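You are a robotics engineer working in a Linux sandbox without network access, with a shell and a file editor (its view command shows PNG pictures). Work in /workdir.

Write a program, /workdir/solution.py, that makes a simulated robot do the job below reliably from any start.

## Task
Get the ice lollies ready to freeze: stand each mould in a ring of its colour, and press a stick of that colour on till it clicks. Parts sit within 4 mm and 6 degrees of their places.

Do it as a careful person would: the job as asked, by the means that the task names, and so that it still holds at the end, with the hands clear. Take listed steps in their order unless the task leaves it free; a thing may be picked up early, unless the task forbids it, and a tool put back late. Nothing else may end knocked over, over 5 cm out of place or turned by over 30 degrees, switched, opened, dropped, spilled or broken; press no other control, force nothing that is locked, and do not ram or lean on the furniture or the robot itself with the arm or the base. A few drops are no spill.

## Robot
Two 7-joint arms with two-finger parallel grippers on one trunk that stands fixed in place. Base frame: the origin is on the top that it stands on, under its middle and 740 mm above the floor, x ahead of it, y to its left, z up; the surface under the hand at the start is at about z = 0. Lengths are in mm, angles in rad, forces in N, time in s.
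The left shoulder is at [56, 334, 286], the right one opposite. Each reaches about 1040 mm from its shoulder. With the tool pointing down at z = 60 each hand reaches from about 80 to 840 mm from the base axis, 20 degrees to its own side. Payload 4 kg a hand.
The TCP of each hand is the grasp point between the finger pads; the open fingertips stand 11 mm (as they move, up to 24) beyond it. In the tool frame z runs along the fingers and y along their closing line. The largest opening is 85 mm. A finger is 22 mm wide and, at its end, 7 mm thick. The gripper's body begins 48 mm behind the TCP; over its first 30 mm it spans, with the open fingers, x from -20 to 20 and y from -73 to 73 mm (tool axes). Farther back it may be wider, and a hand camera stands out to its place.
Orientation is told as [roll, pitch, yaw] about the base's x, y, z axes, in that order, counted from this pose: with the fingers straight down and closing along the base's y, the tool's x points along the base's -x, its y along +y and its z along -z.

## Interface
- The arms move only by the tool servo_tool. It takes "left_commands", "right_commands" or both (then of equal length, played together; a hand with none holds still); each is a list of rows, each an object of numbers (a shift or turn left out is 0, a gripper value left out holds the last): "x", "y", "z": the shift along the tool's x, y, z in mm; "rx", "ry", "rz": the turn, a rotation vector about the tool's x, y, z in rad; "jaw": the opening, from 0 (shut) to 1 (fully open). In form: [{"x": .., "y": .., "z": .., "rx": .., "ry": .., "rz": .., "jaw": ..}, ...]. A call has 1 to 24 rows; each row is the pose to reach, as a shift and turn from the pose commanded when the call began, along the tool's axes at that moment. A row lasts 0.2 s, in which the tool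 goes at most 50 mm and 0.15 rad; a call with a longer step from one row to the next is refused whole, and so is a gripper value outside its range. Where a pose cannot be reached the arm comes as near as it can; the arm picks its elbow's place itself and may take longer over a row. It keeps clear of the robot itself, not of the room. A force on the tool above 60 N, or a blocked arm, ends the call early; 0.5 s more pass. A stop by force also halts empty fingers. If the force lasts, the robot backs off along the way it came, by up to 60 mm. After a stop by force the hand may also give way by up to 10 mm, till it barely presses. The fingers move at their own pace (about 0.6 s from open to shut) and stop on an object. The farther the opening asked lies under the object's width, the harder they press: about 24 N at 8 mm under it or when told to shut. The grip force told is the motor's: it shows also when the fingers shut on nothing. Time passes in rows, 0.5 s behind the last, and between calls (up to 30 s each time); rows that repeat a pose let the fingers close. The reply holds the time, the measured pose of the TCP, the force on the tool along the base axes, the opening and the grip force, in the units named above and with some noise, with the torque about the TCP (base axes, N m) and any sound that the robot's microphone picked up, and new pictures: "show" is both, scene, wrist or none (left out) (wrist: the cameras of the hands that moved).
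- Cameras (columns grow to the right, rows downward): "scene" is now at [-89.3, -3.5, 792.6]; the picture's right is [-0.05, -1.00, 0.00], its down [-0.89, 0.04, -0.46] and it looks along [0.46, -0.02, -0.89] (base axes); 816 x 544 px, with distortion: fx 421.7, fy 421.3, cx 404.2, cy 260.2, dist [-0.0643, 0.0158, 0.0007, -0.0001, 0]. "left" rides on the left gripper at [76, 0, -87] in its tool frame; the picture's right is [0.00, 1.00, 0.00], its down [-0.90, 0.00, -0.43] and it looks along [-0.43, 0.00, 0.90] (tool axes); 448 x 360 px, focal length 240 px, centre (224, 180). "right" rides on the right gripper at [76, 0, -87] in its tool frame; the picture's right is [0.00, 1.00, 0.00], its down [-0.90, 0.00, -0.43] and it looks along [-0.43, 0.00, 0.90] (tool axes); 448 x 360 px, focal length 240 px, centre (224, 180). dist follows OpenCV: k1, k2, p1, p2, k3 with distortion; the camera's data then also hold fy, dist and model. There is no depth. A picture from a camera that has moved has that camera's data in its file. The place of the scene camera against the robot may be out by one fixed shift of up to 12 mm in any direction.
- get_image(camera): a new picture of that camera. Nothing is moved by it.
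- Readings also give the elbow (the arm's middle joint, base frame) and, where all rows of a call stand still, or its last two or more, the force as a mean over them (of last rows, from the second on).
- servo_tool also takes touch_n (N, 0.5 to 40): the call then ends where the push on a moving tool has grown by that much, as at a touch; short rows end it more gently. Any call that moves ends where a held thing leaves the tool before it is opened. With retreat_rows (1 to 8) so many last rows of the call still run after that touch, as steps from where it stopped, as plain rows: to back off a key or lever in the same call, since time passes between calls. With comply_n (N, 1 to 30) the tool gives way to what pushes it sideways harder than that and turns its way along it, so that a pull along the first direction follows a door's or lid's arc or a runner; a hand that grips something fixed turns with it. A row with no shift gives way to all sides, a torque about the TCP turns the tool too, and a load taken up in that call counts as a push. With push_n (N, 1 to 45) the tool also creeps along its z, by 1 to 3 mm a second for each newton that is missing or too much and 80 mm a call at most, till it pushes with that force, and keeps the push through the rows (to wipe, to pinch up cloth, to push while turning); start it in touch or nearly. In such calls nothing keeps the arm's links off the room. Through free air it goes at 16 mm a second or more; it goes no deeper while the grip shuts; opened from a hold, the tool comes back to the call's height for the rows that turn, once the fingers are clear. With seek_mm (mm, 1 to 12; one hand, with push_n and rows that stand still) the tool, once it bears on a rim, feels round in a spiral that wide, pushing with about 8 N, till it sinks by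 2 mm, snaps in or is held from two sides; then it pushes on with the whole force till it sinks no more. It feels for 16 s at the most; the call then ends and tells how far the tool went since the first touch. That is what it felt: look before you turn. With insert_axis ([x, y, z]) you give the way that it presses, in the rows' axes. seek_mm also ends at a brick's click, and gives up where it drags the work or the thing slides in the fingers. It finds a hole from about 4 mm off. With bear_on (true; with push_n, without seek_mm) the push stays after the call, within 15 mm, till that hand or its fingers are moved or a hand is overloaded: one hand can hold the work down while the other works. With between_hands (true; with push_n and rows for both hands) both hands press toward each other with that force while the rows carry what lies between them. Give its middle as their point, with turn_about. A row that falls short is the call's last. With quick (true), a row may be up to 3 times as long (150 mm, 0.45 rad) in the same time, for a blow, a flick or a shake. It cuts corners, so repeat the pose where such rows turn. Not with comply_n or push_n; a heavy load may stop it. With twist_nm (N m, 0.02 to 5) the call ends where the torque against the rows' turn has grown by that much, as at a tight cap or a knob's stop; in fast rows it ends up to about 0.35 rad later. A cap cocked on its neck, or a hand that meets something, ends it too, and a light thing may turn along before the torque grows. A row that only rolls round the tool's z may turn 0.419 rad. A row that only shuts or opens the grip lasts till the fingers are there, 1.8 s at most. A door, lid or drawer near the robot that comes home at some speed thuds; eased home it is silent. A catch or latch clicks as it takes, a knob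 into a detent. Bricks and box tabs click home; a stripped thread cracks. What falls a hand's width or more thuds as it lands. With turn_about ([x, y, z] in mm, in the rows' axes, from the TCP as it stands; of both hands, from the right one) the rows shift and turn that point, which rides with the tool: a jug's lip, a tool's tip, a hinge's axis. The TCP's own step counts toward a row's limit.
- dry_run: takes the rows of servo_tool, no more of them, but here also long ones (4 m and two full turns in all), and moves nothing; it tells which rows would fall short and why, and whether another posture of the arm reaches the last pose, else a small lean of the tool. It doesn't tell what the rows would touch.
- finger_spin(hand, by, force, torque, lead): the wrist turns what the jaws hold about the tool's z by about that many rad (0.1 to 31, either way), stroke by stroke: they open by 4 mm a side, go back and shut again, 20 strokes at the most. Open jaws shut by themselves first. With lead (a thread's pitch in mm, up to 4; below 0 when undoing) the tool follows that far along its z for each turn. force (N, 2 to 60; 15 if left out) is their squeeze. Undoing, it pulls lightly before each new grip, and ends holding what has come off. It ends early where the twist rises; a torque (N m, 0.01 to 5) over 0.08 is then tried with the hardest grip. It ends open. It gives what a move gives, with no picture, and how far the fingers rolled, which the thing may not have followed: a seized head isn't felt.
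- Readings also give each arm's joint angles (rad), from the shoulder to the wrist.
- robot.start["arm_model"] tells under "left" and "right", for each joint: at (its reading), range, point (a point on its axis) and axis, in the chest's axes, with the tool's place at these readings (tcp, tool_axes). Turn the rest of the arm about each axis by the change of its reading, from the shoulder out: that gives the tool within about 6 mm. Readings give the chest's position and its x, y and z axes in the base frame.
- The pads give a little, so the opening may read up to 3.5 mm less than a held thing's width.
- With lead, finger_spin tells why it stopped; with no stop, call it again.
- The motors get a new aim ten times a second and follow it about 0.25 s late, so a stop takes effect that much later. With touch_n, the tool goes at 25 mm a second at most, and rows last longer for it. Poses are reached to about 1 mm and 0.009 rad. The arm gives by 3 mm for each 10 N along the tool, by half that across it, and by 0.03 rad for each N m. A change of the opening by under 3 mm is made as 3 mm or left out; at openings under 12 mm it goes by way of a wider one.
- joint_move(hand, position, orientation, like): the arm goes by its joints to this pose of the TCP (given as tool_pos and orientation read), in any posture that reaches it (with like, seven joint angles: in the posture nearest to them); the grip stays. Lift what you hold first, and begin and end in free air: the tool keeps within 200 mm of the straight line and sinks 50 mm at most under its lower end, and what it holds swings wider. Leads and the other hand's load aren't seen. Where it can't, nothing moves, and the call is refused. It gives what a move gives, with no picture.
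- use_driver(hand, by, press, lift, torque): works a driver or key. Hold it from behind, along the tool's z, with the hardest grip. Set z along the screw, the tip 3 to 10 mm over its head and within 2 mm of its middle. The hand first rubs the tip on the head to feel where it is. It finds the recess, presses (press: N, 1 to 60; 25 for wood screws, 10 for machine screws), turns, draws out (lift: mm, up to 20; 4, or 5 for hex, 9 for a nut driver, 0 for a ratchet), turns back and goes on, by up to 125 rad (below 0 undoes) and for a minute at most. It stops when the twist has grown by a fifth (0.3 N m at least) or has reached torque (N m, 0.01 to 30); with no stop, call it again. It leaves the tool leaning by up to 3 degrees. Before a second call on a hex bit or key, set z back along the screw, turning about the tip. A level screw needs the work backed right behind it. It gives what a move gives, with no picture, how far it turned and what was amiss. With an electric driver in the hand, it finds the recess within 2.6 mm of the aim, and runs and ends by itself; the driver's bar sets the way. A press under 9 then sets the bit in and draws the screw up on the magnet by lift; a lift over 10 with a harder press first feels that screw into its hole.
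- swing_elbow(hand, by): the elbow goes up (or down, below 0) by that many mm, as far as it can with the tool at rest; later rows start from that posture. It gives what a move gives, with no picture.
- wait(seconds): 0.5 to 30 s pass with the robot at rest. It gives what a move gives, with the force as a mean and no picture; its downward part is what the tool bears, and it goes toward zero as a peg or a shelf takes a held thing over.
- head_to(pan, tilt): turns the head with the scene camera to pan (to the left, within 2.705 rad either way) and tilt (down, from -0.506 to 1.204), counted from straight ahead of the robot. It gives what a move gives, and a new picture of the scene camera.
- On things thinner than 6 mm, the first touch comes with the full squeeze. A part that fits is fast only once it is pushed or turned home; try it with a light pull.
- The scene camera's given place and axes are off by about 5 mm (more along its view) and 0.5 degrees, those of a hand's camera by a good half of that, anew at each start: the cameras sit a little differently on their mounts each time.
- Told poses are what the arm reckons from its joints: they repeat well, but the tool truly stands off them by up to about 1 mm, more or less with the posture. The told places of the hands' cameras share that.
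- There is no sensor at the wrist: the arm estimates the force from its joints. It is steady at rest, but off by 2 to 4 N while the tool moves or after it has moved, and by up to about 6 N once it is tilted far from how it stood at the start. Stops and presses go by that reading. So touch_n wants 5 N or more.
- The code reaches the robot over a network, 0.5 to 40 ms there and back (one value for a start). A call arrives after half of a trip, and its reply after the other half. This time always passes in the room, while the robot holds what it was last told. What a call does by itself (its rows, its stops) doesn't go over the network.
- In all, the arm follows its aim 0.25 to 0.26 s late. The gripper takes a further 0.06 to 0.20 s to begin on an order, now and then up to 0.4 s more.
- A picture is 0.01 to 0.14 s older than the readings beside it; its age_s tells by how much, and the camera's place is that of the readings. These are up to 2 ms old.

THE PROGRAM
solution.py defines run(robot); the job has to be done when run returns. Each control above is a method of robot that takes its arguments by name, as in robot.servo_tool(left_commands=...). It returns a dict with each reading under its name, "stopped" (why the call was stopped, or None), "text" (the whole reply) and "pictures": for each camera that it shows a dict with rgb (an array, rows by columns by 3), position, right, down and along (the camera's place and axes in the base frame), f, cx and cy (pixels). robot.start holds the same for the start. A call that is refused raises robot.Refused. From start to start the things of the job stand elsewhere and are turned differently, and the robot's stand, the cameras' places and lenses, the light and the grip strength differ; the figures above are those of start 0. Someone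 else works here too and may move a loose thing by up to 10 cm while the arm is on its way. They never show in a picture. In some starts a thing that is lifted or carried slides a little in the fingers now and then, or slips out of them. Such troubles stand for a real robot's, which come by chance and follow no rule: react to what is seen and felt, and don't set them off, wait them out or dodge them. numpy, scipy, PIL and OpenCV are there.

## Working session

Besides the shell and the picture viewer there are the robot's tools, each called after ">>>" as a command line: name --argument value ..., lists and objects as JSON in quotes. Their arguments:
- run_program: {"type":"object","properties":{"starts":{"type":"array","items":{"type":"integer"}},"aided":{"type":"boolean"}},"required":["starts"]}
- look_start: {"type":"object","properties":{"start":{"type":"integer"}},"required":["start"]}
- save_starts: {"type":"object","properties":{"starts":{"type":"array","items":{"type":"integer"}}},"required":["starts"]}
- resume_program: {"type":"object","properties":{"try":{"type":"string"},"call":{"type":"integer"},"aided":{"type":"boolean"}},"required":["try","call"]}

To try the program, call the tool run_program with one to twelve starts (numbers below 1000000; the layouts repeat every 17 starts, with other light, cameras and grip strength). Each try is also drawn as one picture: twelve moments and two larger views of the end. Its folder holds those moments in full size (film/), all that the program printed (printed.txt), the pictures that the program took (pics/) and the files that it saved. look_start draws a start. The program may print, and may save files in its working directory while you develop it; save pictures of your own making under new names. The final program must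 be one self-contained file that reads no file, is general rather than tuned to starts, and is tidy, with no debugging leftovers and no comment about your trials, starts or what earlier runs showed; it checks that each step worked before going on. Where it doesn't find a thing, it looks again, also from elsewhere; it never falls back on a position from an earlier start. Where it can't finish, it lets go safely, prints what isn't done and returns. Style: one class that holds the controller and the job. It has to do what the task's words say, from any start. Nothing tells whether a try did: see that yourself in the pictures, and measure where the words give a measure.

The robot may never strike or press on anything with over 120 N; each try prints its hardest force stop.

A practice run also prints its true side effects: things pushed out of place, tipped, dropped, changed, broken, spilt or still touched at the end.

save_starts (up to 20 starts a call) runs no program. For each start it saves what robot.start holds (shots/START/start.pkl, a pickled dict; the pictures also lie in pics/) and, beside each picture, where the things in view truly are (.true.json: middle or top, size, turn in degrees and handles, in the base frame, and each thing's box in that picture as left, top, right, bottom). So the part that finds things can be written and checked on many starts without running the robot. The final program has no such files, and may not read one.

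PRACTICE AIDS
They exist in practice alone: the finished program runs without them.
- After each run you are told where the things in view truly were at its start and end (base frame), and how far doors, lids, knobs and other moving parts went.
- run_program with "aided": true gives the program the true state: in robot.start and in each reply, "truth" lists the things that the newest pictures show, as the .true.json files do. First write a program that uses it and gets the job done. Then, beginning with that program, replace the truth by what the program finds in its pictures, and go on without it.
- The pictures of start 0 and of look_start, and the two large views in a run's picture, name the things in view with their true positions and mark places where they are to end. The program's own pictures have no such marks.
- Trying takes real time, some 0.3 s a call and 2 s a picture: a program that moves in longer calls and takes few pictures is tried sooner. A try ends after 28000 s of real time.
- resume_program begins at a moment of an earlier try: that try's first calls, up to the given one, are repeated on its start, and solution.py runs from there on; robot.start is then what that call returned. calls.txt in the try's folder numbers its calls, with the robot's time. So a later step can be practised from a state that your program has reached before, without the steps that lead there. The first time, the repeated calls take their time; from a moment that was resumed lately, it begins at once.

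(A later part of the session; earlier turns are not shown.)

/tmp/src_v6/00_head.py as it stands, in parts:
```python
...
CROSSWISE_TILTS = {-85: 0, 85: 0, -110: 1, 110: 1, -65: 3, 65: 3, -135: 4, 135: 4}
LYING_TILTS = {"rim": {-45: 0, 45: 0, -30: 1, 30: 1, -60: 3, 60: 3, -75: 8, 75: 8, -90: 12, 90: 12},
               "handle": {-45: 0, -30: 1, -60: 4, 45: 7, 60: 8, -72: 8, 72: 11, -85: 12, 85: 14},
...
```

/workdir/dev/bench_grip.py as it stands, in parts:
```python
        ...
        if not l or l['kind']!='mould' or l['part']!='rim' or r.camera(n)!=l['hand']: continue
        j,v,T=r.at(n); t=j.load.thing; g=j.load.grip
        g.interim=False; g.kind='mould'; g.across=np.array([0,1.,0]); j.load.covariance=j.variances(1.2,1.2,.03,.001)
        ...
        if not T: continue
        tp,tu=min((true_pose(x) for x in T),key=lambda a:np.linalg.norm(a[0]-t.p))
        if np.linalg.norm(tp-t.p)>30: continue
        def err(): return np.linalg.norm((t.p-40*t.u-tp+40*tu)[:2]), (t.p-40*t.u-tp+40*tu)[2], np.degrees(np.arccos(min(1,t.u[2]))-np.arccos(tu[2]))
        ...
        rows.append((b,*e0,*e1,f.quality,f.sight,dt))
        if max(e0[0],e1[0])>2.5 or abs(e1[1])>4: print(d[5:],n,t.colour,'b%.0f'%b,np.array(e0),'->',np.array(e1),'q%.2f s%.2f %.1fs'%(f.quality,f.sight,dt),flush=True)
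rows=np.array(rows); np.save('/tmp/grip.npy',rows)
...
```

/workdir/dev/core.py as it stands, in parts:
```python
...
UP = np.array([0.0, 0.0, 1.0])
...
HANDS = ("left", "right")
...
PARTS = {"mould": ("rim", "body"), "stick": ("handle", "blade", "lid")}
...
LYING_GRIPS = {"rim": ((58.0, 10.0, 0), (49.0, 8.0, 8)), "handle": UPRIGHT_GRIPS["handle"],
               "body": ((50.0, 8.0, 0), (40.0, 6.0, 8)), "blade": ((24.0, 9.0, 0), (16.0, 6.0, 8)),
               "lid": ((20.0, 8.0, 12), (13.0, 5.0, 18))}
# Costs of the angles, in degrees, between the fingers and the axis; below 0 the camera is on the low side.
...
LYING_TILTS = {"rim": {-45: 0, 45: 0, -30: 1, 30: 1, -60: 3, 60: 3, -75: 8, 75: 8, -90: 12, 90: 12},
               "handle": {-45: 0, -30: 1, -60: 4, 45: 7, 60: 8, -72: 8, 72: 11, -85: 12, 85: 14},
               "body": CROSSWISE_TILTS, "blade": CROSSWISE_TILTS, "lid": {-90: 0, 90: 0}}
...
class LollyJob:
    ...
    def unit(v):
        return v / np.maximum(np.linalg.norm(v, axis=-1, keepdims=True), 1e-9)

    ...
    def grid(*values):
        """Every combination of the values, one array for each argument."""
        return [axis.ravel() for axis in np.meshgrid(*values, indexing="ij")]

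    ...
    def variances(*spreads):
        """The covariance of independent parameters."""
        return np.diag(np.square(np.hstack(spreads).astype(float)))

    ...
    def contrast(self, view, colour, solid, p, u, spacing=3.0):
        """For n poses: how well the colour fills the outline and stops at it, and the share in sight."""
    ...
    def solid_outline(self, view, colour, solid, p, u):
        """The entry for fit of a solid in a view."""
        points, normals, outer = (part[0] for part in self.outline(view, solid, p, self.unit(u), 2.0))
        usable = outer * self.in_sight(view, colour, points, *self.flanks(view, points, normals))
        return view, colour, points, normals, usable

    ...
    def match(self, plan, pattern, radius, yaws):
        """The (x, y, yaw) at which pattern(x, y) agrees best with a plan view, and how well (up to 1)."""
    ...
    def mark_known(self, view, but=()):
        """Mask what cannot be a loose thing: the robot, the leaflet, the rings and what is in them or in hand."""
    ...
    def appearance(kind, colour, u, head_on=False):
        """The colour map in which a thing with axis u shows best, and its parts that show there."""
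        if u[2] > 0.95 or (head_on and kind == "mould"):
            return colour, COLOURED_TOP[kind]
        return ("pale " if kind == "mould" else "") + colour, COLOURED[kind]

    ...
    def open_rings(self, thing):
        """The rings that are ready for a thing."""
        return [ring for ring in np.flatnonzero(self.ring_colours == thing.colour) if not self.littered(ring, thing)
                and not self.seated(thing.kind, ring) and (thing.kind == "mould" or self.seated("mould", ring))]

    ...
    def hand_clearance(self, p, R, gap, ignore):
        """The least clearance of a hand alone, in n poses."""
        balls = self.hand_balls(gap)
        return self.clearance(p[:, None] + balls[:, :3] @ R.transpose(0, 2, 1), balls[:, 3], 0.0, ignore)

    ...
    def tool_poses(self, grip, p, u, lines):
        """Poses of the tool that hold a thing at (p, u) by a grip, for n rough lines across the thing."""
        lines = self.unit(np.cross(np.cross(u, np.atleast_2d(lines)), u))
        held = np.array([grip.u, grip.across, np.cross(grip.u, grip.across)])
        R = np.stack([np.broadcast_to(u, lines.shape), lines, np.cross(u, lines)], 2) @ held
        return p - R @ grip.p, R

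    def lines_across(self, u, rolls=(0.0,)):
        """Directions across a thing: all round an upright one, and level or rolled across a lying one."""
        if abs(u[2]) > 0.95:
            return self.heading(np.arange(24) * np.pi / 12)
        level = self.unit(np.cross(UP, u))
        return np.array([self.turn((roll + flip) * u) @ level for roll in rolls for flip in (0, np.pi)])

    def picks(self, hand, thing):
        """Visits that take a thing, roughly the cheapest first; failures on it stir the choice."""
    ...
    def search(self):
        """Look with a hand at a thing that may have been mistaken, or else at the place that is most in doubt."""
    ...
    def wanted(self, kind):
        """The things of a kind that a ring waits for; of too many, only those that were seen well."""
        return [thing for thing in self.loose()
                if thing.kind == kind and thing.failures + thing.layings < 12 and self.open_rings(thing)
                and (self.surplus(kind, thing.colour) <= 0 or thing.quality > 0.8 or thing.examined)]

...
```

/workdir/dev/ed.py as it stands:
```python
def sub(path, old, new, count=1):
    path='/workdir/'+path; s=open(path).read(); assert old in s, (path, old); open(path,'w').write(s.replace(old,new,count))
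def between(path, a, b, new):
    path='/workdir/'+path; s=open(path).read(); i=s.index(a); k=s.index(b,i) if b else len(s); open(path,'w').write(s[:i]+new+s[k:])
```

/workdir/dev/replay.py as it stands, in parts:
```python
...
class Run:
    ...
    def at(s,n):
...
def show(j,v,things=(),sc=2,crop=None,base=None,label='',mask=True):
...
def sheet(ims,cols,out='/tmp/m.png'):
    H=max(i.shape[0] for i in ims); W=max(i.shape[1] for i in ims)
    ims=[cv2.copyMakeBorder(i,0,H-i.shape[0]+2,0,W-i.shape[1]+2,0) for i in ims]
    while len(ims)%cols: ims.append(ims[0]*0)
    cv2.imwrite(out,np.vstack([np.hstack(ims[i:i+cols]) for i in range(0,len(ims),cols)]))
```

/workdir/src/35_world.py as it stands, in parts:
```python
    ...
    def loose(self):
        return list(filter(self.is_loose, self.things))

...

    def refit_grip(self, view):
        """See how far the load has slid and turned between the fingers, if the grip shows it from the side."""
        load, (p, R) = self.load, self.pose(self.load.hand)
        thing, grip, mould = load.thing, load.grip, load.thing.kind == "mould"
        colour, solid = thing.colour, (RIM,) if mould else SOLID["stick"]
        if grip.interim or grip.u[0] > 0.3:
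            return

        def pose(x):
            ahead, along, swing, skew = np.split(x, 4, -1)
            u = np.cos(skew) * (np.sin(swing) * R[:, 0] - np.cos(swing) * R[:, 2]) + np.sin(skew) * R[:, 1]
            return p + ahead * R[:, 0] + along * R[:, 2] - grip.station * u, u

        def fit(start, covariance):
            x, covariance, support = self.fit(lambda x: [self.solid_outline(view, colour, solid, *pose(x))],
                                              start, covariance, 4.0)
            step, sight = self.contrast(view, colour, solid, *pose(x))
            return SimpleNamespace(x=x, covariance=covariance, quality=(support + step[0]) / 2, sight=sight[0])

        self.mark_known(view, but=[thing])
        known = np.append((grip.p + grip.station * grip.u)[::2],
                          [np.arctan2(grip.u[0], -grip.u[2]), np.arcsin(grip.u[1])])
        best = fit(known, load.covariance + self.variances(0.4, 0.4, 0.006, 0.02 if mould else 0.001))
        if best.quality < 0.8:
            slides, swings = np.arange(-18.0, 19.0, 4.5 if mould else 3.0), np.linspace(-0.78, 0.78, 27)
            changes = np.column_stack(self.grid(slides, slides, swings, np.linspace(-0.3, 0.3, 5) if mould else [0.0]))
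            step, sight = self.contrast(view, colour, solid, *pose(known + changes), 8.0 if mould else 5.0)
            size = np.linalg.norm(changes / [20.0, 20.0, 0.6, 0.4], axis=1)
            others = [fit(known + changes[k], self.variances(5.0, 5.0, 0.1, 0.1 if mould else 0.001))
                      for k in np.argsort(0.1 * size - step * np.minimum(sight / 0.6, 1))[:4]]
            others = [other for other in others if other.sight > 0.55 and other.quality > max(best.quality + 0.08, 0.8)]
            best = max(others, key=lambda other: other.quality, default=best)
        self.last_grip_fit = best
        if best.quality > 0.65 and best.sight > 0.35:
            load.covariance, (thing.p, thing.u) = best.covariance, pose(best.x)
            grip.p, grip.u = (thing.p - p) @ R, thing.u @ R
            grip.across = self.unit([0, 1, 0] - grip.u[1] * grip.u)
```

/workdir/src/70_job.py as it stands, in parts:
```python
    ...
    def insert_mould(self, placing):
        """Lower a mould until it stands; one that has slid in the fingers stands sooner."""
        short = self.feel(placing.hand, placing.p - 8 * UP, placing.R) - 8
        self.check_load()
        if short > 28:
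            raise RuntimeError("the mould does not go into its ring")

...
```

View /tmp/m.png

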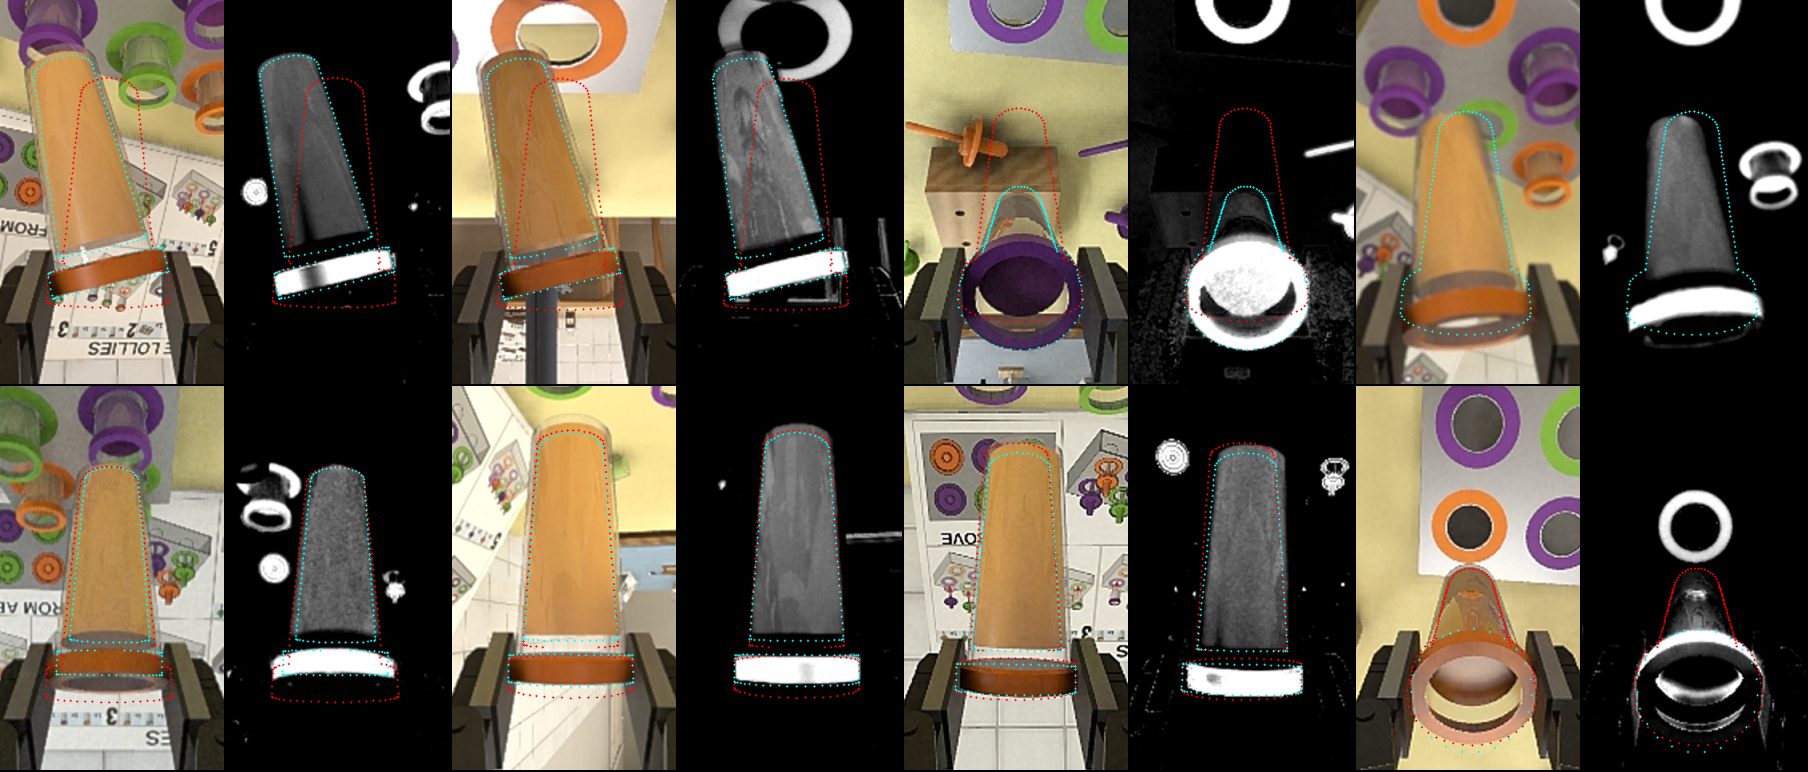

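```bash
cd /workdir; python3 - <<'E'
import sys; sys.path.insert(0,'/workdir/dev')
from ed import *
p='src/35_world.py'
s=open(p).read()
i=s.index('    def refit_grip(self, view):')
s=s[:i]+'''    def refit_grip(self, view):
        """See how far the load has slid and turned between the fingers, if the grip shows it from the side."""
        load, (p, R) = self.load, self.pose(self.load.hand)
        thing, grip, mould = load.thing, load.grip, load.thing.kind == "mould"
        looks = [self.appearance(thing.kind, thing.colour, -UP, head_on) for head_on in (False, True)]
        if grip.interim or grip.u[0] > -0.3:
            return

        def pose(x):
            ahead, along, swing, skew = np.split(x, 4, -1)
            u = np.cos(skew) * (np.sin(swing) * R[:, 0] - np.cos(swing) * R[:, 2]) + np.sin(skew) * R[:, 1]
            return p + ahead * R[:, 0] + along * R[:, 2] - grip.station * u, u

        def fit(start, covariance):
            point, u = pose(start)
            look = looks[int(self.unit(view.eye - point) @ u > 0.6)]
            x, covariance, support = self.fit(lambda x: [self.solid_outline(view, *look, *pose(x))],
                                              start, covariance, 4.0)
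            step, sight = self.contrast(view, *look, *pose(x))
            return SimpleNamespace(x=x, covariance=covariance, quality=(support + step[0]) / 2, sight=sight[0])

        self.mark_known(view, but=[thing])
        known = np.append((grip.p + grip.station * grip.u)[::2],
                          [np.arctan2(grip.u[0], -grip.u[2]), np.arcsin(grip.u[1])])
        best = fit(known, load.covariance + self.variances(0.4, 0.4, 0.006, 0.02 if mould else 0.001))
        if best.quality < 0.8:
            slides, swings = np.arange(-18.0, 19.0, 4.5 if mould else 3.0), np.linspace(-0.78, 0.78, 27)
            changes = np.column_stack(self.grid(slides, slides, swings, np.linspace(-0.3, 0.3, 7) if mould else [0.0]))
            size, others = np.linalg.norm(changes / [20.0, 20.0, 0.6, 0.4], axis=1), []
            for look in looks[:1 + mould]:
                step, sight = self.contrast(view, *look, *pose(known + changes), 8.0 if mould else 5.0)
                others += [fit(known + changes[k], self.variances(5.0, 5.0, 0.1, 0.1 if mould else 0.001))
                           for k in np.argsort(0.1 * size - step * np.minimum(sight / 0.6, 1))[:4]]
            others = [other for other in others if other.sight > 0.55 and other.quality > max(best.quality + 0.08, 0.8)]
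            best = max(others, key=lambda other: other.quality, default=best)
        self.last_grip_fit = best
        if best.quality > 0.65 and best.sight > 0.35:
            load.covariance, (thing.p, thing.u) = best.covariance, pose(best.x)
            grip.p, grip.u = (thing.p - p) @ R, thing.u @ R
            grip.across = self.unit([0, 1, 0] - grip.u[1] * grip.u)
'''
open(p,'w').write(s)
s=open('dev/bench_grip.py').read()
s=s.replace("key=lambda a:np.linalg.norm(a[0]-t.p))","key=lambda a:np.linalg.norm(a[0]-40*a[1]-t.p+40*t.u))").replace("np.linalg.norm(tp-t.p)>30","np.linalg.norm(tp-40*tu-t.p+40*t.u)>40")
s=s.replace("        j,v,T=r.at(n);","        if l['u'][0]>-.3: continue\n        j,v,T=r.at(n);").replace("if max(e0[0],e1[0])>2.5 or abs(e1[1])>4:","if 1:")
open('dev/bench_grip.py','w').write(s)
E
dev/build.sh debug;  python3 dev/bench_grip.py '019*' '018*' '017*' '016*' '015*' '013*' '011*'
```

```text
011_start3 125 orange b-30 [0.4 0.3 0.3] -> [0.4 0.2 1.2] q0.92 s0.77 0.0s
011_start3 128 orange b-30 [1.2 0.1 0.4] -> [ 2.6 -0.6  1.7] q0.81 s0.70 0.0s
011_start3 148 purple b-45 [ 0.6 -0.7  0.1] -> [ 0.8 -0.4  0.2] q0.87 s0.86 0.0s
011_start3 151 purple b-45 [0.2 0.  0. ] -> [1.4 0.6 2.3] q0.84 s0.78 0.0s
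011_start5 144 purple b-30 [ 0.5 -0.3 -0.8] -> [ 0.1 -0.1  0.4] q0.85 s0.81 0.0s
011_start5 147 purple b-30 [ 0.8 -0.  -0.9] -> [ 0.6  0.  -0.4] q0.88 s0.69 0.0s
011_start5 175 purple b-60 [ 1.3  1.2 -0.8] -> [ 1.6  0.7 -0.5] q0.84 s0.86 0.0s
011_start5 178 purple b-60 [ 2.   0.8 -0.8] -> [ 1.9  0.  -0.6] q0.82 s0.85 0.0s
011_start6 123 green b-30 [ 1.4 -0.3 -0.8] -> [ 1.2 -0.1  0.2] q0.90 s0.82 0.0s
011_start6 126 green b-30 [ 2.  -0.1 -0.9] -> [ 1.5  0.1 -0.3] q0.87 s0.69 0.0s
011_start8 123 orange b-45 [0.7 1.1 0.2] -> [ 3.8 -2.1  2.9] q0.90 s0.79 0.8s
011_start8 126 orange b-45 [0.9 0.6 0. ] -> [ 1.5 -3.1  8.4] q0.85 s0.68 0.7s
011_start8 148 purple b-30 [ 2.1  0.9 -0.9] -> [1.3 0.4 0.1] q0.86 s0.79 0.0s
011_start8 151 purple b-30 [ 1.3  0.8 -0.8] -> [ 1.9 -0.4  0.6] q0.88 s0.69 0.0s
013_start20 125 orange b-30 [ 0.8 -0.6  0.3] -> [ 0.4 -0.1  1.3] q0.89 s0.68 0.0s
013_start20 128 orange b-30 [ 1.5 -0.9  0.4] -> [ 2.4  8.5 12.2] q0.87 s0.61 0.7s
013_start20 148 purple b-45 [ 1.3 -0.5  0.3] -> [1.  0.1 2. ] q0.85 s0.84 0.0s
013_start20 151 purple b-45 [ 0.5 -0.8 -0.8] -> [ 1.4 -0.2  2. ] q0.83 s0.76 0.0s
013_start22 128 purple b-30 [1.6 0.8 0.1] -> [0.3 0.8 1.8] q0.81 s0.61 0.0s
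013_start22 161 purple b-45 [ 1.2  0.9 -0.7] -> [ 1.9 -0.6  0.1] q0.82 s0.76 0.0s
013_start22 164 purple b-45 [ 1.   0.3 -0.8] -> [ 0.4 -1.6  0.4] q0.88 s0.61 0.7s
013_start22 185 purple b-60 [ 0.7  1.1 -0.9] -> [ 1.1  0.5 -0.3] q0.87 s0.85 0.0s
013_start22 188 purple b-60 [ 1.   1.4 -0.8] -> [ 1.3  0.6 -0.1] q0.84 s0.87 0.0s
013_start24 127 green b-30 [ 1.1 -0.2 -0.8] -> [1.2 0.6 0.4] q0.88 s0.85 0.0s
013_start24 130 green b-30 [ 1.8 -0.  -0.9] -> [1.3 0.7 0.5] q0.90 s0.71 0.0s
013_start25 138 purple b-30 [ 1.2 -0.4 -0.8] -> [0.8 0.3 0.5] q0.83 s0.72 0.0s
013_start25 141 purple b-30 [ 0.6 -0.3 -0.7] -> [ 0.6  0.2 -0.1] q0.86 s0.69 0.0s
013_start25 164 orange b-30 [ 1.7  1.1 -0.7] -> [ 1.4  0.3 -0.9] q0.93 s0.71 0.0s
013_start25 167 orange b-30 [ 2.3  0.8 -0.9] -> [2.9 0.  0.4] q0.87 s0.68 0.0s
013_start28 206 orange b-45 [ 1.7 -0.2 -1.8] -> [ 0.9  0.3 -1.2] q0.91 s0.75 0.0s
013_start28 209 orange b-45 [ 1.1  0.1 -0.6] -> [1.2 0.3 0.2] q0.84 s0.66 0.0s
015_start20 126 orange b-30 [ 1.1 -0.4  0.2] -> [ 0.5 -0.2  1. ] q0.89 s0.76 0.0s
015_start20 129 orange b-30 [ 0.8 -0.1 -0.8] -> [0.2 0.1 0.5] q0.80 s0.64 0.8s
015_start20 149 purple b-45 [ 0.2 -0.1  0.1] -> [0.2 0.3 1.2] q0.83 s0.83 0.0s
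015_start20 152 purple b-45 [ 0.6  0.2 -0.9] -> [0.6 0.2 0.7] q0.82 s0.74 0.0s
015_start22 131 purple b-30 [ 0.3 -0.  -0.9] -> [0.8 0.6 0.4] q0.84 s0.79 0.0s
015_start22 134 purple b-30 [ 0.4  0.2 -0.8] -> [1.  0.7 1. ] q0.89 s0.63 0.0s
015_start22 156 orange b-60 [ 1.3  2.6 -1.8] -> [ 1.7  0.2 -0.6] q0.89 s0.83 0.0s
015_start22 159 orange b-60 [ 1.4  2.4 -1.7] -> [ 1.9  0.3 -0.4] q0.88 s0.79 0.0s
015_start40 122 green b-30 [ 1.4 -0.1 -0.7] -> [ 1.2 -0.1 -0.4] q0.91 s0.82 0.0s
015_start40 125 green b-30 [ 0.9 -0.5 -0.8] -> [ 0.5 -0.2  0.2] q0.90 s0.68 0.0s
016_start100 146 orange b-30 [ 0.8 -0.2 -0.7] -> [ 1.2  0.2 -0.5] q0.92 s0.79 0.0s
016_start100 149 orange b-30 [ 0.7  0.3 -0.7] -> [ 1.   1.1 -0.7] q0.84 s0.67 0.0s
016_start105 127 orange b-30 [ 1.5 -0.7 -0.7] -> [ 0.8 -0.1 -0.5] q0.90 s0.68 0.0s
016_start105 130 orange b-30 [ 1.6 -0.1  0.3] -> [1.4 0.6 1.1] q0.76 s0.62 0.8s
016_start105 150 purple b-45 [ 0.9 -0.2 -0.9] -> [ 1.4 -0.3 -0.6] q0.87 s0.86 0.0s
016_start105 153 purple b-45 [ 1.1 -0.6  0.2] -> [ 0.8 -0.2  2. ] q0.88 s0.77 0.0s
016_start107 147 purple b-30 [ 0.5 -0.1  0. ] -> [ 0.2 -0.2  0.9] q0.81 s0.67 0.0s
016_start107 150 purple b-30 [ 0.7 -0.2  0.1] -> [ 0.6 -0.5  1. ] q0.75 s0.49 0.7s
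016_start108 111 green b-30 [ 1.5 -0.3 -0.9] -> [ 1.1 -0.3 -0.7] q0.91 s0.81 0.0s
016_start108 114 green b-30 [ 1.6 -0.5  0.2] -> [ 1.4 -0.2  0.6] q0.89 s0.66 0.0s
017_start109 190 green b-45 [ 0.6  1.5 -0.9] -> [0.5 0.8 0.2] q0.89 s0.84 0.0s
017_start109 193 green b-45 [ 0.9  1.5 -0.9] -> [1.7 0.9 0.9] q0.77 s0.73 0.7s
017_start110 123 orange b-45 [ 1.3 -0.1 -0.8] -> [0.1 0.9 0.9] q0.83 s0.75 0.0s
017_start110 126 orange b-45 [ 0.7 -0.3  0.4] -> [ 3.  -4.3 10.2] q0.86 s0.71 0.7s
017_start110 148 purple b-30 [ 1.  -0.  -0.7] -> [ 0.9 -0.3 -0. ] q0.87 s0.81 0.0s
017_start110 151 purple b-30 [ 1.5  0.5 -0.9] -> [ 1.7  0.2 -0.2] q0.89 s0.62 0.0s
017_start111 172 green b-45 [ 2.4 -1.1  0.1] -> [ 1.6 -0.4  1.8] q0.86 s0.83 0.0s
017_start111 175 green b-45 [ 2.  -0.1 -0.6] -> [0.5 0.4 1.9] q0.85 s0.74 0.0s
017_start114 145 orange b-30 [1.3 0.1 0.2] -> [1.1 1.  0.8] q0.91 s0.77 0.0s
017_start114 148 orange b-30 [0.8 0.2 0.2] -> [0.7 1.1 0.5] q0.85 s0.64 0.0s
018_start111 155 green b-45 [ 1.6 -1.  -0.8] -> [ 0.9 -0.5  1. ] q0.83 s0.85 0.0s
018_start111 158 green b-45 [ 2.  -0.9 -0.8] -> [ 0.8 -0.3  1. ] q0.79 s0.75 0.8s
018_start117 146 orange b-30 [ 2.1 -0.6  0.2] -> [1.7 0.1 1.1] q0.92 s0.76 0.0s
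018_start117 149 orange b-30 [ 2.  -0.2  0.2] -> [1.1 0.6 1.4] q0.89 s0.60 0.0s
018_start118 179 orange b-60 [ 1.3  1.5 -1.7] -> [0.5 1.  0.1] q0.84 s0.79 0.0s
018_start118 239 orange b-45 [ 1.2  3.2 -3.8] -> [ 1.7  1.5 -1.6] q0.84 s0.75 0.0s
019_start122 126 orange b-30 [1.1 0.1 0.2] -> [1.2 0.2 0.9] q0.87 s0.73 0.0s
019_start122 162 purple b-30 [ 0.6 -0.6 -0.7] -> [ 1.  -0.7  0.4] q0.82 s0.84 0.0s
019_start122 165 purple b-30 [ 0.3 -0.4 -0.8] -> [ 0.3 -0.6 -0.2] q0.89 s0.67 0.0s
019_start122 214 orange b-45 [ 10.    4.4 -15.9] -> [ 1.8 -1.1  2.8] q0.87 s0.88 0.8s
019_start122 217 orange b-45 [ 10.8   4.6 -15.8] -> [ 3.2 -0.1  3.5] q0.89 s0.67 0.7s
019_start122 224 orange b-45 [ 11.1   4.6 -16.8] -> [ 1.7 -0.2  1.1] q0.91 s0.86 0.7s
019_start122 227 orange b-45 [ 11.1   4.7 -16.6] -> [ 1.5 -1.1 -4.6] q0.87 s0.67 0.7s
019_start122 284 orange b-45 [ 1.7  2.1 -0.8] -> [ 2.   1.2 -0.3] q0.84 s0.67 0.0s
019_start123 276 orange b-45 [ 1.1  3.6 -2.8] -> [ 0.5  2.2 -1.1] q0.80 s0.66 0.0s
019_start123 305 orange b-75 [ 1.3  0.4 -1.8] -> [ 1.2 -0.  -1.2] q0.94 s0.79 0.0s
019_start123 308 orange b-75 [ 1.4  0.4 -1.9] -> [ 1.3  0.2 -0.5] q0.92 s0.71 0.0s
019_start124 147 purple b-30 [ 1.5 -0.8  0.1] -> [ 1.1 -0.3  1. ] q0.73 s0.57 0.7s
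019_start124 150 purple b-30 [ 1.1 -0.9  0.1] -> [ 1.7 -0.7  0.4] q0.72 s0.46 0.7s
019_start125 112 green b-30 [ 1.3 -0.   0.1] -> [1.5 0.4 1.1] q0.91 s0.77 0.0s
019_start125 115 green b-30 [ 0.6 -0.3  0.4] -> [0.2 0.7 1.6] q0.90 s0.67 0.0s
019_start126 170 purple b-30 [ 25.   -8.2 -36.8] -> [ 0.9 -0.8 -0.1] q0.91 s0.89 0.7s
019_start126 173 purple b-30 [ 25.2  -8.  -37. ] -> [ 5.6 -0.9 -3.7] q0.90 s0.82 0.7s
019_start126 207 purple b-30 [ 0.3  0.8 -0.8] -> [ 0.7  0.6 -0.7] q0.86 s0.88 0.0s
019_start126 302 purple b-45 [ 1.9  0.6 -2.9] -> [ 1.9 -0.7 -2.6] q0.90 s0.80 0.0s
019_start126 344 purple b-45 [ 1.4  0.4 -2.8] -> [ 1.2  1.3 -0.2] q0.81 s0.77 0.0s
019_start126 347 purple b-45 [ 1.1  0.6 -2.7] -> [1.7 0.5 2. ] q0.83 s0.71 0.0s
019_start127 165 purple b-30 [2.1 0.1 0.1] -> [1.7 0.8 0.7] q0.84 s0.63 0.0s
019_start127 168 purple b-30 [ 2.2 -0.3 -0.6] -> [1.3 0.6 0.6] q0.87 s0.59 0.0s
019_start128 142 green b-45 [ 0.8  0.8 -0.8] -> [ 0.3  1.2 -0. ] q0.84 s0.90 0.0s
019_start128 145 green b-45 [0.9 0.3 0.4] -> [0.3 0.5 0.7] q0.80 s0.82 0.0s
019_start128 166 orange b-30 [ 6.8 -5.5 -5.7] -> [ 6.5 -6.  -0.6] q0.78 s0.83 0.8s
019_start128 196 green b-45 [ 2.1  0.3 -0.8] -> [ 1.1  0.4 -0.1] q0.85 s0.88 0.0s
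019_start128 199 green b-45 [ 1.9  0.4 -0.8] -> [ 0.4 -0.1  2.7] q0.93 s0.69 0.7s
-100 -20 95 centre xy before [ 1.3  2.2 25.2] after [1.2 1.9 6.5] |z| after [0.4 1.2 8.5] q [0.72, 0.81, 0.87] s [0.46, 0.75] dt 0.17
```

```bash
cd /workdir; python3 - <<'E'
import sys; sys.path.insert(0,'/workdir/dev')
from ed import *
p='src/35_world.py'
sub(p,'''        if best.quality < 0.8:
            slides''','''        self.first_q = best.quality
        if best.quality < (0.62 if mould else 0.8):
            slides''')
s=open('dev/bench_grip.py').read()
s=s.replace("if 1:","if max(e0[0],e1[0])>2.4 or abs(e1[2])>2.5 or j.first_q<.75:").replace("'q%.2f s%.2f %.1fs'%(f.quality","'first %.2f q%.2f s%.2f %.1fs'%(j.first_q,f.quality")
open('dev/bench_grip.py','w').write(s)
E
dev/build.sh debug;  python3 dev/bench_grip.py '019*' '018*' '017*' '016*' '015*' '013*' '011*'
```

```text
011_start3 128 orange b-30 [1.2 0.1 0.4] -> [ 2.6 -0.6  1.7] first 0.81 q0.81 s0.70 0.0s
013_start20 128 orange b-30 [ 1.5 -0.9  0.4] -> [ 2.4 -0.8  0.9] first 0.78 q0.78 s0.67 0.0s
013_start25 167 orange b-30 [ 2.3  0.8 -0.9] -> [2.9 0.  0.4] first 0.87 q0.87 s0.68 0.0s
017_start110 126 orange b-45 [ 0.7 -0.3  0.4] -> [0.2 0.4 1.6] first 0.73 q0.73 s0.70 0.0s
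019_start122 214 orange b-45 [ 10.    4.4 -15.9] -> [ 1.8 -1.1  2.8] first 0.25 q0.87 s0.88 0.7s
019_start122 217 orange b-45 [ 10.8   4.6 -15.8] -> [ 3.2 -0.1  3.5] first 0.17 q0.89 s0.67 0.7s
019_start122 224 orange b-45 [ 11.1   4.6 -16.8] -> [ 1.7 -0.2  1.1] first 0.13 q0.91 s0.86 0.7s
019_start122 227 orange b-45 [ 11.1   4.7 -16.6] -> [ 1.5 -1.1 -4.6] first 0.26 q0.87 s0.67 0.7s
019_start124 147 purple b-30 [ 1.5 -0.8  0.1] -> [ 1.1 -0.3  1. ] first 0.73 q0.73 s0.57 0.0s
019_start124 150 purple b-30 [ 1.1 -0.9  0.1] -> [ 1.7 -0.7  0.4] first 0.72 q0.72 s0.46 0.0s
019_start126 170 purple b-30 [ 25.   -8.2 -36.8] -> [ 0.9 -0.8 -0.1] first 0.16 q0.91 s0.89 0.6s
019_start126 173 purple b-30 [ 25.2  -8.  -37. ] -> [ 5.6 -0.9 -3.7] first 0.23 q0.90 s0.82 0.7s
019_start126 302 purple b-45 [ 1.9  0.6 -2.9] -> [ 1.9 -0.7 -2.6] first 0.90 q0.90 s0.80 0.0s
019_start128 166 orange b-30 [ 6.8 -5.5 -5.7] -> [ 6.5 -6.  -0.6] first 0.78 q0.78 s0.83 0.0s
-100 -20 95 centre xy before [ 1.3  2.2 25.2] after [1.1 1.9 6.5] |z| after [0.4 1.1 6. ] q [0.72, 0.79, 0.86] s [0.46, 0.75] dt 0.06
```

```bash
cd /workdir; python3 - <<'E'
import glob,re,numpy as np
out=[]
for d in sorted(glob.glob('/workdir/runs/01[3-9]*')):
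    try: L=open(d+'/debug.txt').read().splitlines()
    except: continue
    kind=None; aims=0; seq=[]
    for l in L:
        m=re.match(r'\s+pick (\w+) (\w+) b(-?\d+).* (mould|stick) p',l)
        if m: kind=m.group(4); b=int(m.group(3))
        if 'aim ring' in l: aims+=1; seq=[]; continue
        if kind=='mould' and aims>=2:
            m=re.search(r"touch_n.* p\[\S+ \S+ (\S+)\]",l)
            if m: seq.append((float(m.group(1)),'stopped' in l))
            elif seq: out.append((d[14:],b,seq)); aims=0; seq=[]
        if l.startswith('=='): aims=0
print(len(out))
for o in out:
    if not o[2][-1][1] or o[2][-1][0]<80 or o[2][-1][0]>92: print(o)
E
```

```text
288
('013_start28', 45, [(131.0, True), (131.2, True)])
('013_start28', 45, [(131.0, True), (130.8, True)])
('017_start115', 45, [(92.9, True), (92.7, True)])
('019_start122', -45, [(140.0, True), (140.0, True)])
('019_start122', -45, [(140.2, True), (140.1, True)])
('019_start126', -30, [(84.3, False)])
('019_start127', 0, [(129.4, True), (128.9, True)])
('019_start127', 0, [(128.8, True), (128.5, True)])
```

```bash
cd /workdir; python3 - <<'E'
import sys; sys.path.insert(0,'/workdir/dev')
from ed import *
p='src/35_world.py'
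sub(p,'''        self.first_q = best.quality
        if best.quality < (0.62 if mould else 0.8):''','''        if best.quality < (0.6 if mould else 0.8):''')
sub(p,'''        self.last_grip_fit = best
''','')
sub('src/70_job.py','''        if short > 28:
            raise RuntimeError("the mould does not go into its ring")''','''        if not -6 < short < 28:
            raise RuntimeError("the mould does not come to stand in its ring")''')
sub('src/00_head.py','{-45: 0, 45: 0, -30: 1, 30: 1, -60: 3, 60: 3, -75: 8, 75: 8, -90: 12, 90: 12}','{-45: 0, -30: 1, -60: 3, 45: 4, 30: 5, 60: 7, -75: 8, 75: 12, -90: 12, 90: 16}')
E
dev/build.sh debug; cat > /tmp/a.py <<'E'
import sys; sys.path.insert(0,'dev')
from replay import *
r=Run('019_start125')
ims=[]
for n in [n for n in r.views if 270<=n<=277 or 369<=n<=395][:9]:
    j,v,T=r.at(n)
    m=[t for t in j.loose() if t.kind=='stick' and t.p[2]>60 and np.linalg.norm(t.p[:2]-[212,130])<30]
    ims.append(show(j,v,m,sc=2,crop=(np.array([210,134,68.]),100),label=f'{n} {v.camera}',mask=False))
sheet(ims,3)
E
python3 /tmp/a.py
```

```text
(no output)
```

View /tmp/m.png

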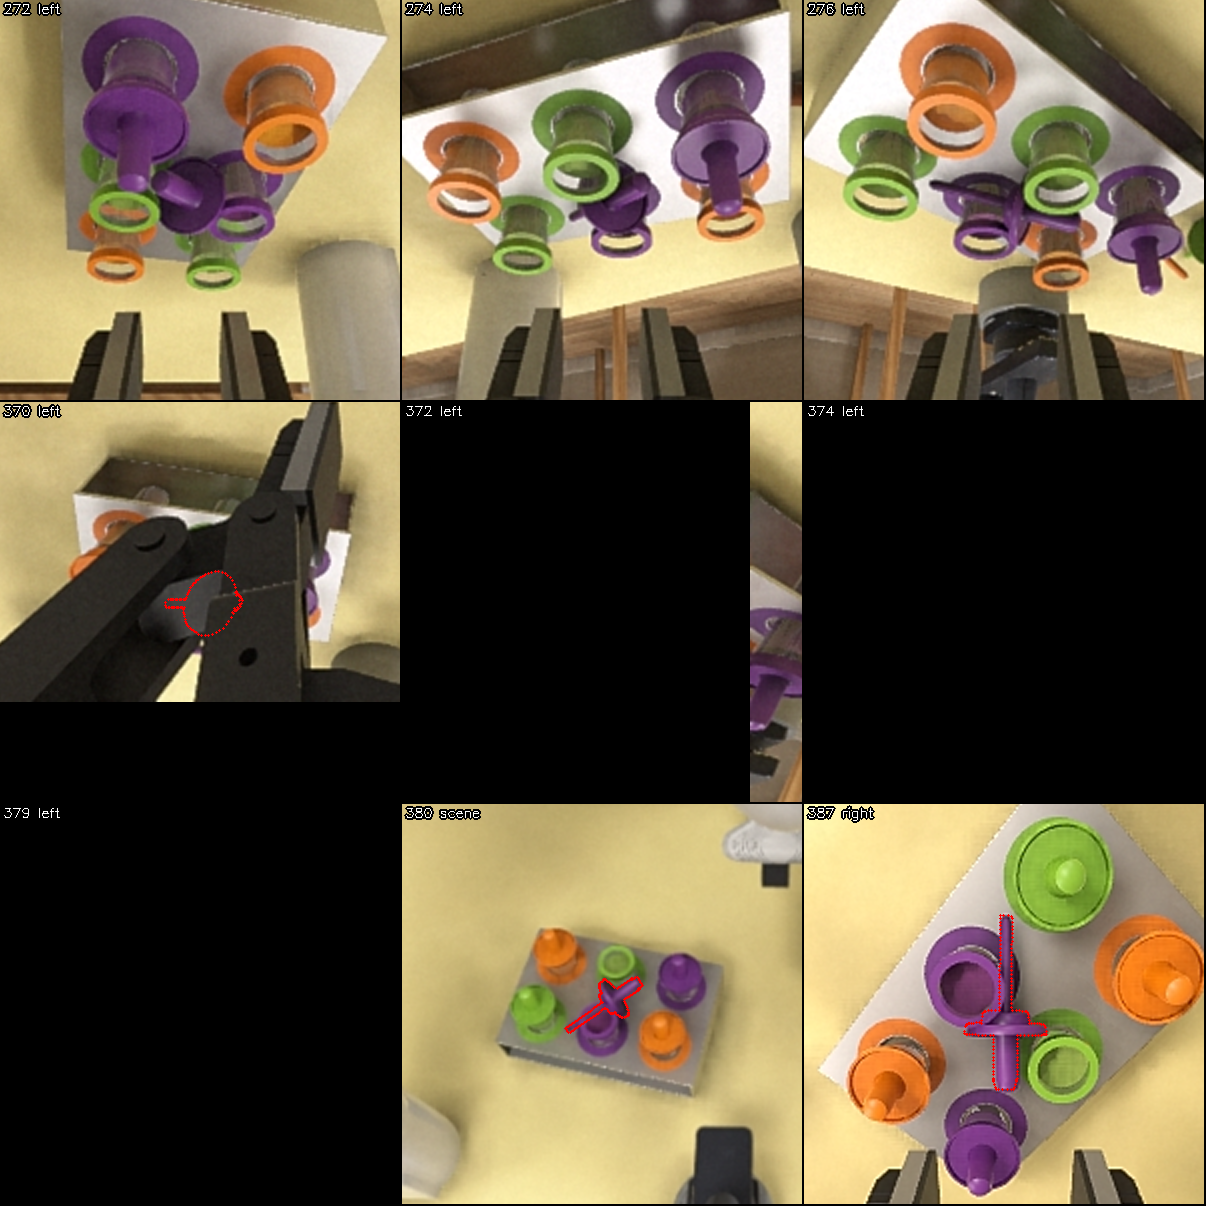

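```bash
cd /workdir; cat > /tmp/a.py <<'E'
import sys; sys.path.insert(0,'dev')
from replay import *
np.set_printoptions(precision=2,suppress=True,linewidth=200)
r=Run('019_start125')
for n in [min(n for n in r.views if n>276),387]:
    j,v,T=r.at(n)
    t=[t for t in j.loose() if t.kind=='stick' and t.p[2]>60 and np.linalg.norm(t.p[:2]-[212,130])<30][0]
    print(n,t.p,t.u,t.quality,[ (x['centre'],x['tilt']) for x in T if 'purple lolly stick' in x['name']], j.open_rings(t), [x is t for x in j.wanted('stick')])
    lines=j.lines_across(t.u,(0.0,-.25,.25,-.5,.5))
    for part in PARTS['stick']:
        for opening,depth,_ in LYING_GRIPS[part]:
            best=[]
            for tilt in LYING_TILTS[part]:
                g=j.grip('stick',part,tilt,opening,depth); p,R=j.tool_poses(g,t.p,t.u,lines)
                best.append(j.hand_clearance(p,R,opening,t).max())
            print(part,opening,np.array(best))
    for h in HANDS:
        print(h,[(x.grip.part,round(x.cost),round(x.clearance,2)) for x in itertools.islice(j.picks(h,t),5)])
E
python3 /tmp/a.py; grep -n "def hand_balls" -A28 src/40_arm.py; grep -n "def fingertip" -A8 src/*.py
```

```text
279 [215.15 125.1   71.57] [ 0.49 -0.81  0.34] 0.8211947494836643 [([240.0, 52.0, 74.0], 0), ([210.0, 134.0, 68.0], 71)] [np.int64(4)] [False, False, False, False, True]
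handle 36.0 [-1.45 -1.25 -1.27 -1.45 -1.27 -1.   -1.   -1.19 -1.19]
handle 24.0 [-0.99 -1.22 -0.98 -0.99 -0.98 -1.2  -1.2  -1.05 -1.05]
blade 24.0 [-2.59 -2.59 -2.76 -2.76 -1.88 -1.88 -3.24 -3.24]
blade 16.0 [-1.99 -1.99 -2.09 -2.09 -1.76 -1.76 -2.45 -2.45]
lid 20.0 [0.05 0.05]
lid 13.0 [0.36 0.36]
left [('lid', 97, np.float64(0.36)), ('lid', 100, np.float64(0.36)), ('lid', 103, np.float64(0.36)), ('lid', 103, np.float64(0.36)), ('lid', 104, np.float64(0.36))]
right []
387 [215.22 125.29  71.51] [ 0.47 -0.82  0.33] 0.8756963661179347 [([240.0, 52.0, 74.0], 0), ([210.0, 134.0, 68.0], 71)] [np.int64(4)] [True]
handle 36.0 [-1.48 -1.28 -1.24 -1.48 -1.24 -0.95 -0.95 -1.19 -1.19]
handle 24.0 [-1.03 -1.18 -0.94 -1.03 -0.94 -1.16 -1.16 -1.09 -1.09]
blade 24.0 [-2.61 -2.61 -2.59 -2.59 -1.85 -1.85 -3.08 -3.08]
blade 16.0 [-1.97 -1.97 -1.94 -1.94 -1.6  -1.6  -2.34 -2.34]
lid 20.0 [0.03 0.03]
lid 13.0 [0.34 0.34]
left []
right []
85:    def hand_balls(self, gap):
86-        """Balls (x, y, z, radius) in the tool's frame that enclose the hand at an opening."""
87-        tip, half = self.fingertip(gap), gap / 2
88-        balls = [(0, 0, z, 40) for z in (-125, -165, -205, -245)]
89-        balls += [(0, 0, -310, 57), (79, 0, -100, 21), (52, 0, -115, 12), (-42, 0, -97, 20), (-42, 0, -113, 19)]
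90-        balls += [(50, y, -156, 25) for y in (-28, 0, 28)]
91-        for side in (-1, 1):
92-            balls += [(x, side * (half + 3.5), tip - 4, 4.5) for x in (-7, 7)]
93-            balls += [(x, side * (half + 7), tip - back, 7.5) for x in (-4, 4) for back in (13, 26)]
94-            balls += [(0, side * (half + 12), tip - 47, 19), (0, side * (half / 2 + 38), tip / 2 - 71, 16),
95-                      (0, side * (53 + half / 6), -85, 16), (0, side * 18, -72, 26)]
96-        return np.array(balls, float)
97-
98-    def finger_boxes(self, hand):
99-        """Boxes round a hand's two fingers as they stand."""
100-        (p, R), gap = self.pose(hand), self.gap(hand)
101-        return [(p + R @ [0, side * (gap / 2 + 4.5), self.fingertip(gap) - 29], R, np.array([12.0, 5.0, 30.0]))
102-                for side in (-1, 1)]
103-
104-    def body(self, hand, q, balls):
105-        """Centres and radii of balls that enclose an arm, and the given balls on its tool, for n postures."""
106-        tcp, frame, points, _ = self.forward(self.arms[hand], q)
107-        shares = np.array([0.25, 0.45, 0.65, 0.85, 1.0])[:, None]
108-        shoulder, elbow, wrist = (points[:, i, None] for i in (1, 3, 5))
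109-        centres = np.concatenate([shoulder + shares * (elbow - shoulder), elbow + shares[:4] * (wrist - elbow),
110-                                  tcp[:, None] + balls[:, :3] @ frame.transpose(0, 2, 1)], 1)
111-        return centres, np.concatenate([[60, 58, 58, 60, 68, 55, 52, 50, 52], balls[:, 3]])
112-
113-    def joints(self, hand):
src/40_arm.py:81:    def fingertip(gap):
src/40_arm.py-82-        """How far the fingertips stand beyond the TCP at an opening."""
src/40_arm.py-83-        return np.sqrt(57.15 ** 2 - (gap / 2 - 5.5) ** 2) - 32.5
src/40_arm.py-84-
src/40_arm.py-85-    def hand_balls(self, gap):
src/40_arm.py-86-        """Balls (x, y, z, radius) in the tool's frame that enclose the hand at an opening."""
src/40_arm.py-87-        tip, half = self.fingertip(gap), gap / 2
src/40_arm.py-88-        balls = [(0, 0, z, 40) for z in (-125, -165, -205, -245)]
src/40_arm.py-89-        balls += [(0, 0, -310, 57), (79, 0, -100, 21), (52, 0, -115, 12), (-42, 0, -97, 20), (-42, 0, -113, 19)]
```

```bash
cd /workdir; python3 - <<'E'
import sys; sys.path.insert(0,'/workdir/dev')
from ed import *
sub('src/00_head.py','"lid": ((20.0, 8.0, 12), (13.0, 5.0, 18))}','"lid": ((20.0, 8.0, 12), (13.0, 5.0, 18), (13.0, 3.2, 30))}')
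E
dev/build.sh debug; python3 /tmp/a.py | grep -E "^(lid|left|right)"; awk 'length>120' dev/core.py; python3 dev/fake.py 3 2>&1 | tail -5
```

```text
lid 20.0 [0.05 0.05]
lid 13.0 [0.36 0.36]
lid 13.0 [0.61 0.61]
left [('lid', 94, np.float64(0.61)), ('lid', 97, np.float64(0.61)), ('lid', 97, np.float64(0.36)), ('lid', 100, np.float64(0.36)), ('lid', 100, np.float64(0.61))]
right [('lid', 101, np.float64(0.39)), ('lid', 105, np.float64(0.39)), ('lid', 113, np.float64(0.39)), ('lid', 108, np.float64(0.39)), ('lid', 113, np.float64(0.39))]
lid 20.0 [0.03 0.03]
lid 13.0 [0.34 0.34]
lid 13.0 [0.63 0.63]
left [('lid', 99, np.float64(0.59)), ('lid', 99, np.float64(0.59)), ('lid', 99, np.float64(0.59)), ('lid', 100, np.float64(0.59)), ('lid', 101, np.float64(0.59))]
right [('lid', 100, np.float64(0.4)), ('lid', 102, np.float64(0.4)), ('lid', 105, np.float64(0.4)), ('lid', 107, np.float64(0.4)), ('lid', 111, np.float64(0.4))]
deliver: the mould does not come to stand in its ring
deliver: the mould does not come to stand in its ring
deliver: the mould does not come to stand in its ring
deliver: the mould does not come to stand in its ring
3 n 12 undone ['one purple ring has no mould', 'one green ring has no mould', 'one orange ring has no mould', 'one orange ring has no mould', 'one purple ring has no mould', 'one green ring has no mould'] [('mould', array([ 50., 150.,  80.]), array([ 0., -0.,  1.])), ('mould', array([250., 250.,  80.]), array([ 0., -0.,  1.])), ('mould', array([150., -50.,  80.]), array([0., 0., 1.])), ('mould', array([150.,  50.,  80.]), array([-0.,  0.,  1.])), ('mould', array([450.,  50.,  80.]), array([-0.,  0.,  1.])), ('mould', array([ 450., -250.,   80.]), array([0., 0., 1.])), ('stick', array([437., -70.,  23.]), array([0.37, 0.93, 0.  ])), ('stick', array([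 540., -145.,   23.]), array([0.8, 0.6, 0. ])), ('stick', array([ 253., -151.,   68.]), array([-0.,  0.,  1.])), ('stick', array([ 110., -150.,   23.]), array([0.79, 0.62, 0.  ])), ('stick', array([ 483., -340.,   23.]), array([0.86, 0.52, 0.  ])), ('stick', array([ 256., -215.,   68.]), array([-0.,  0.,  1.]))] relaid 19 least 1.98 sim 909 hops 95 worst 68 cpu 31
```

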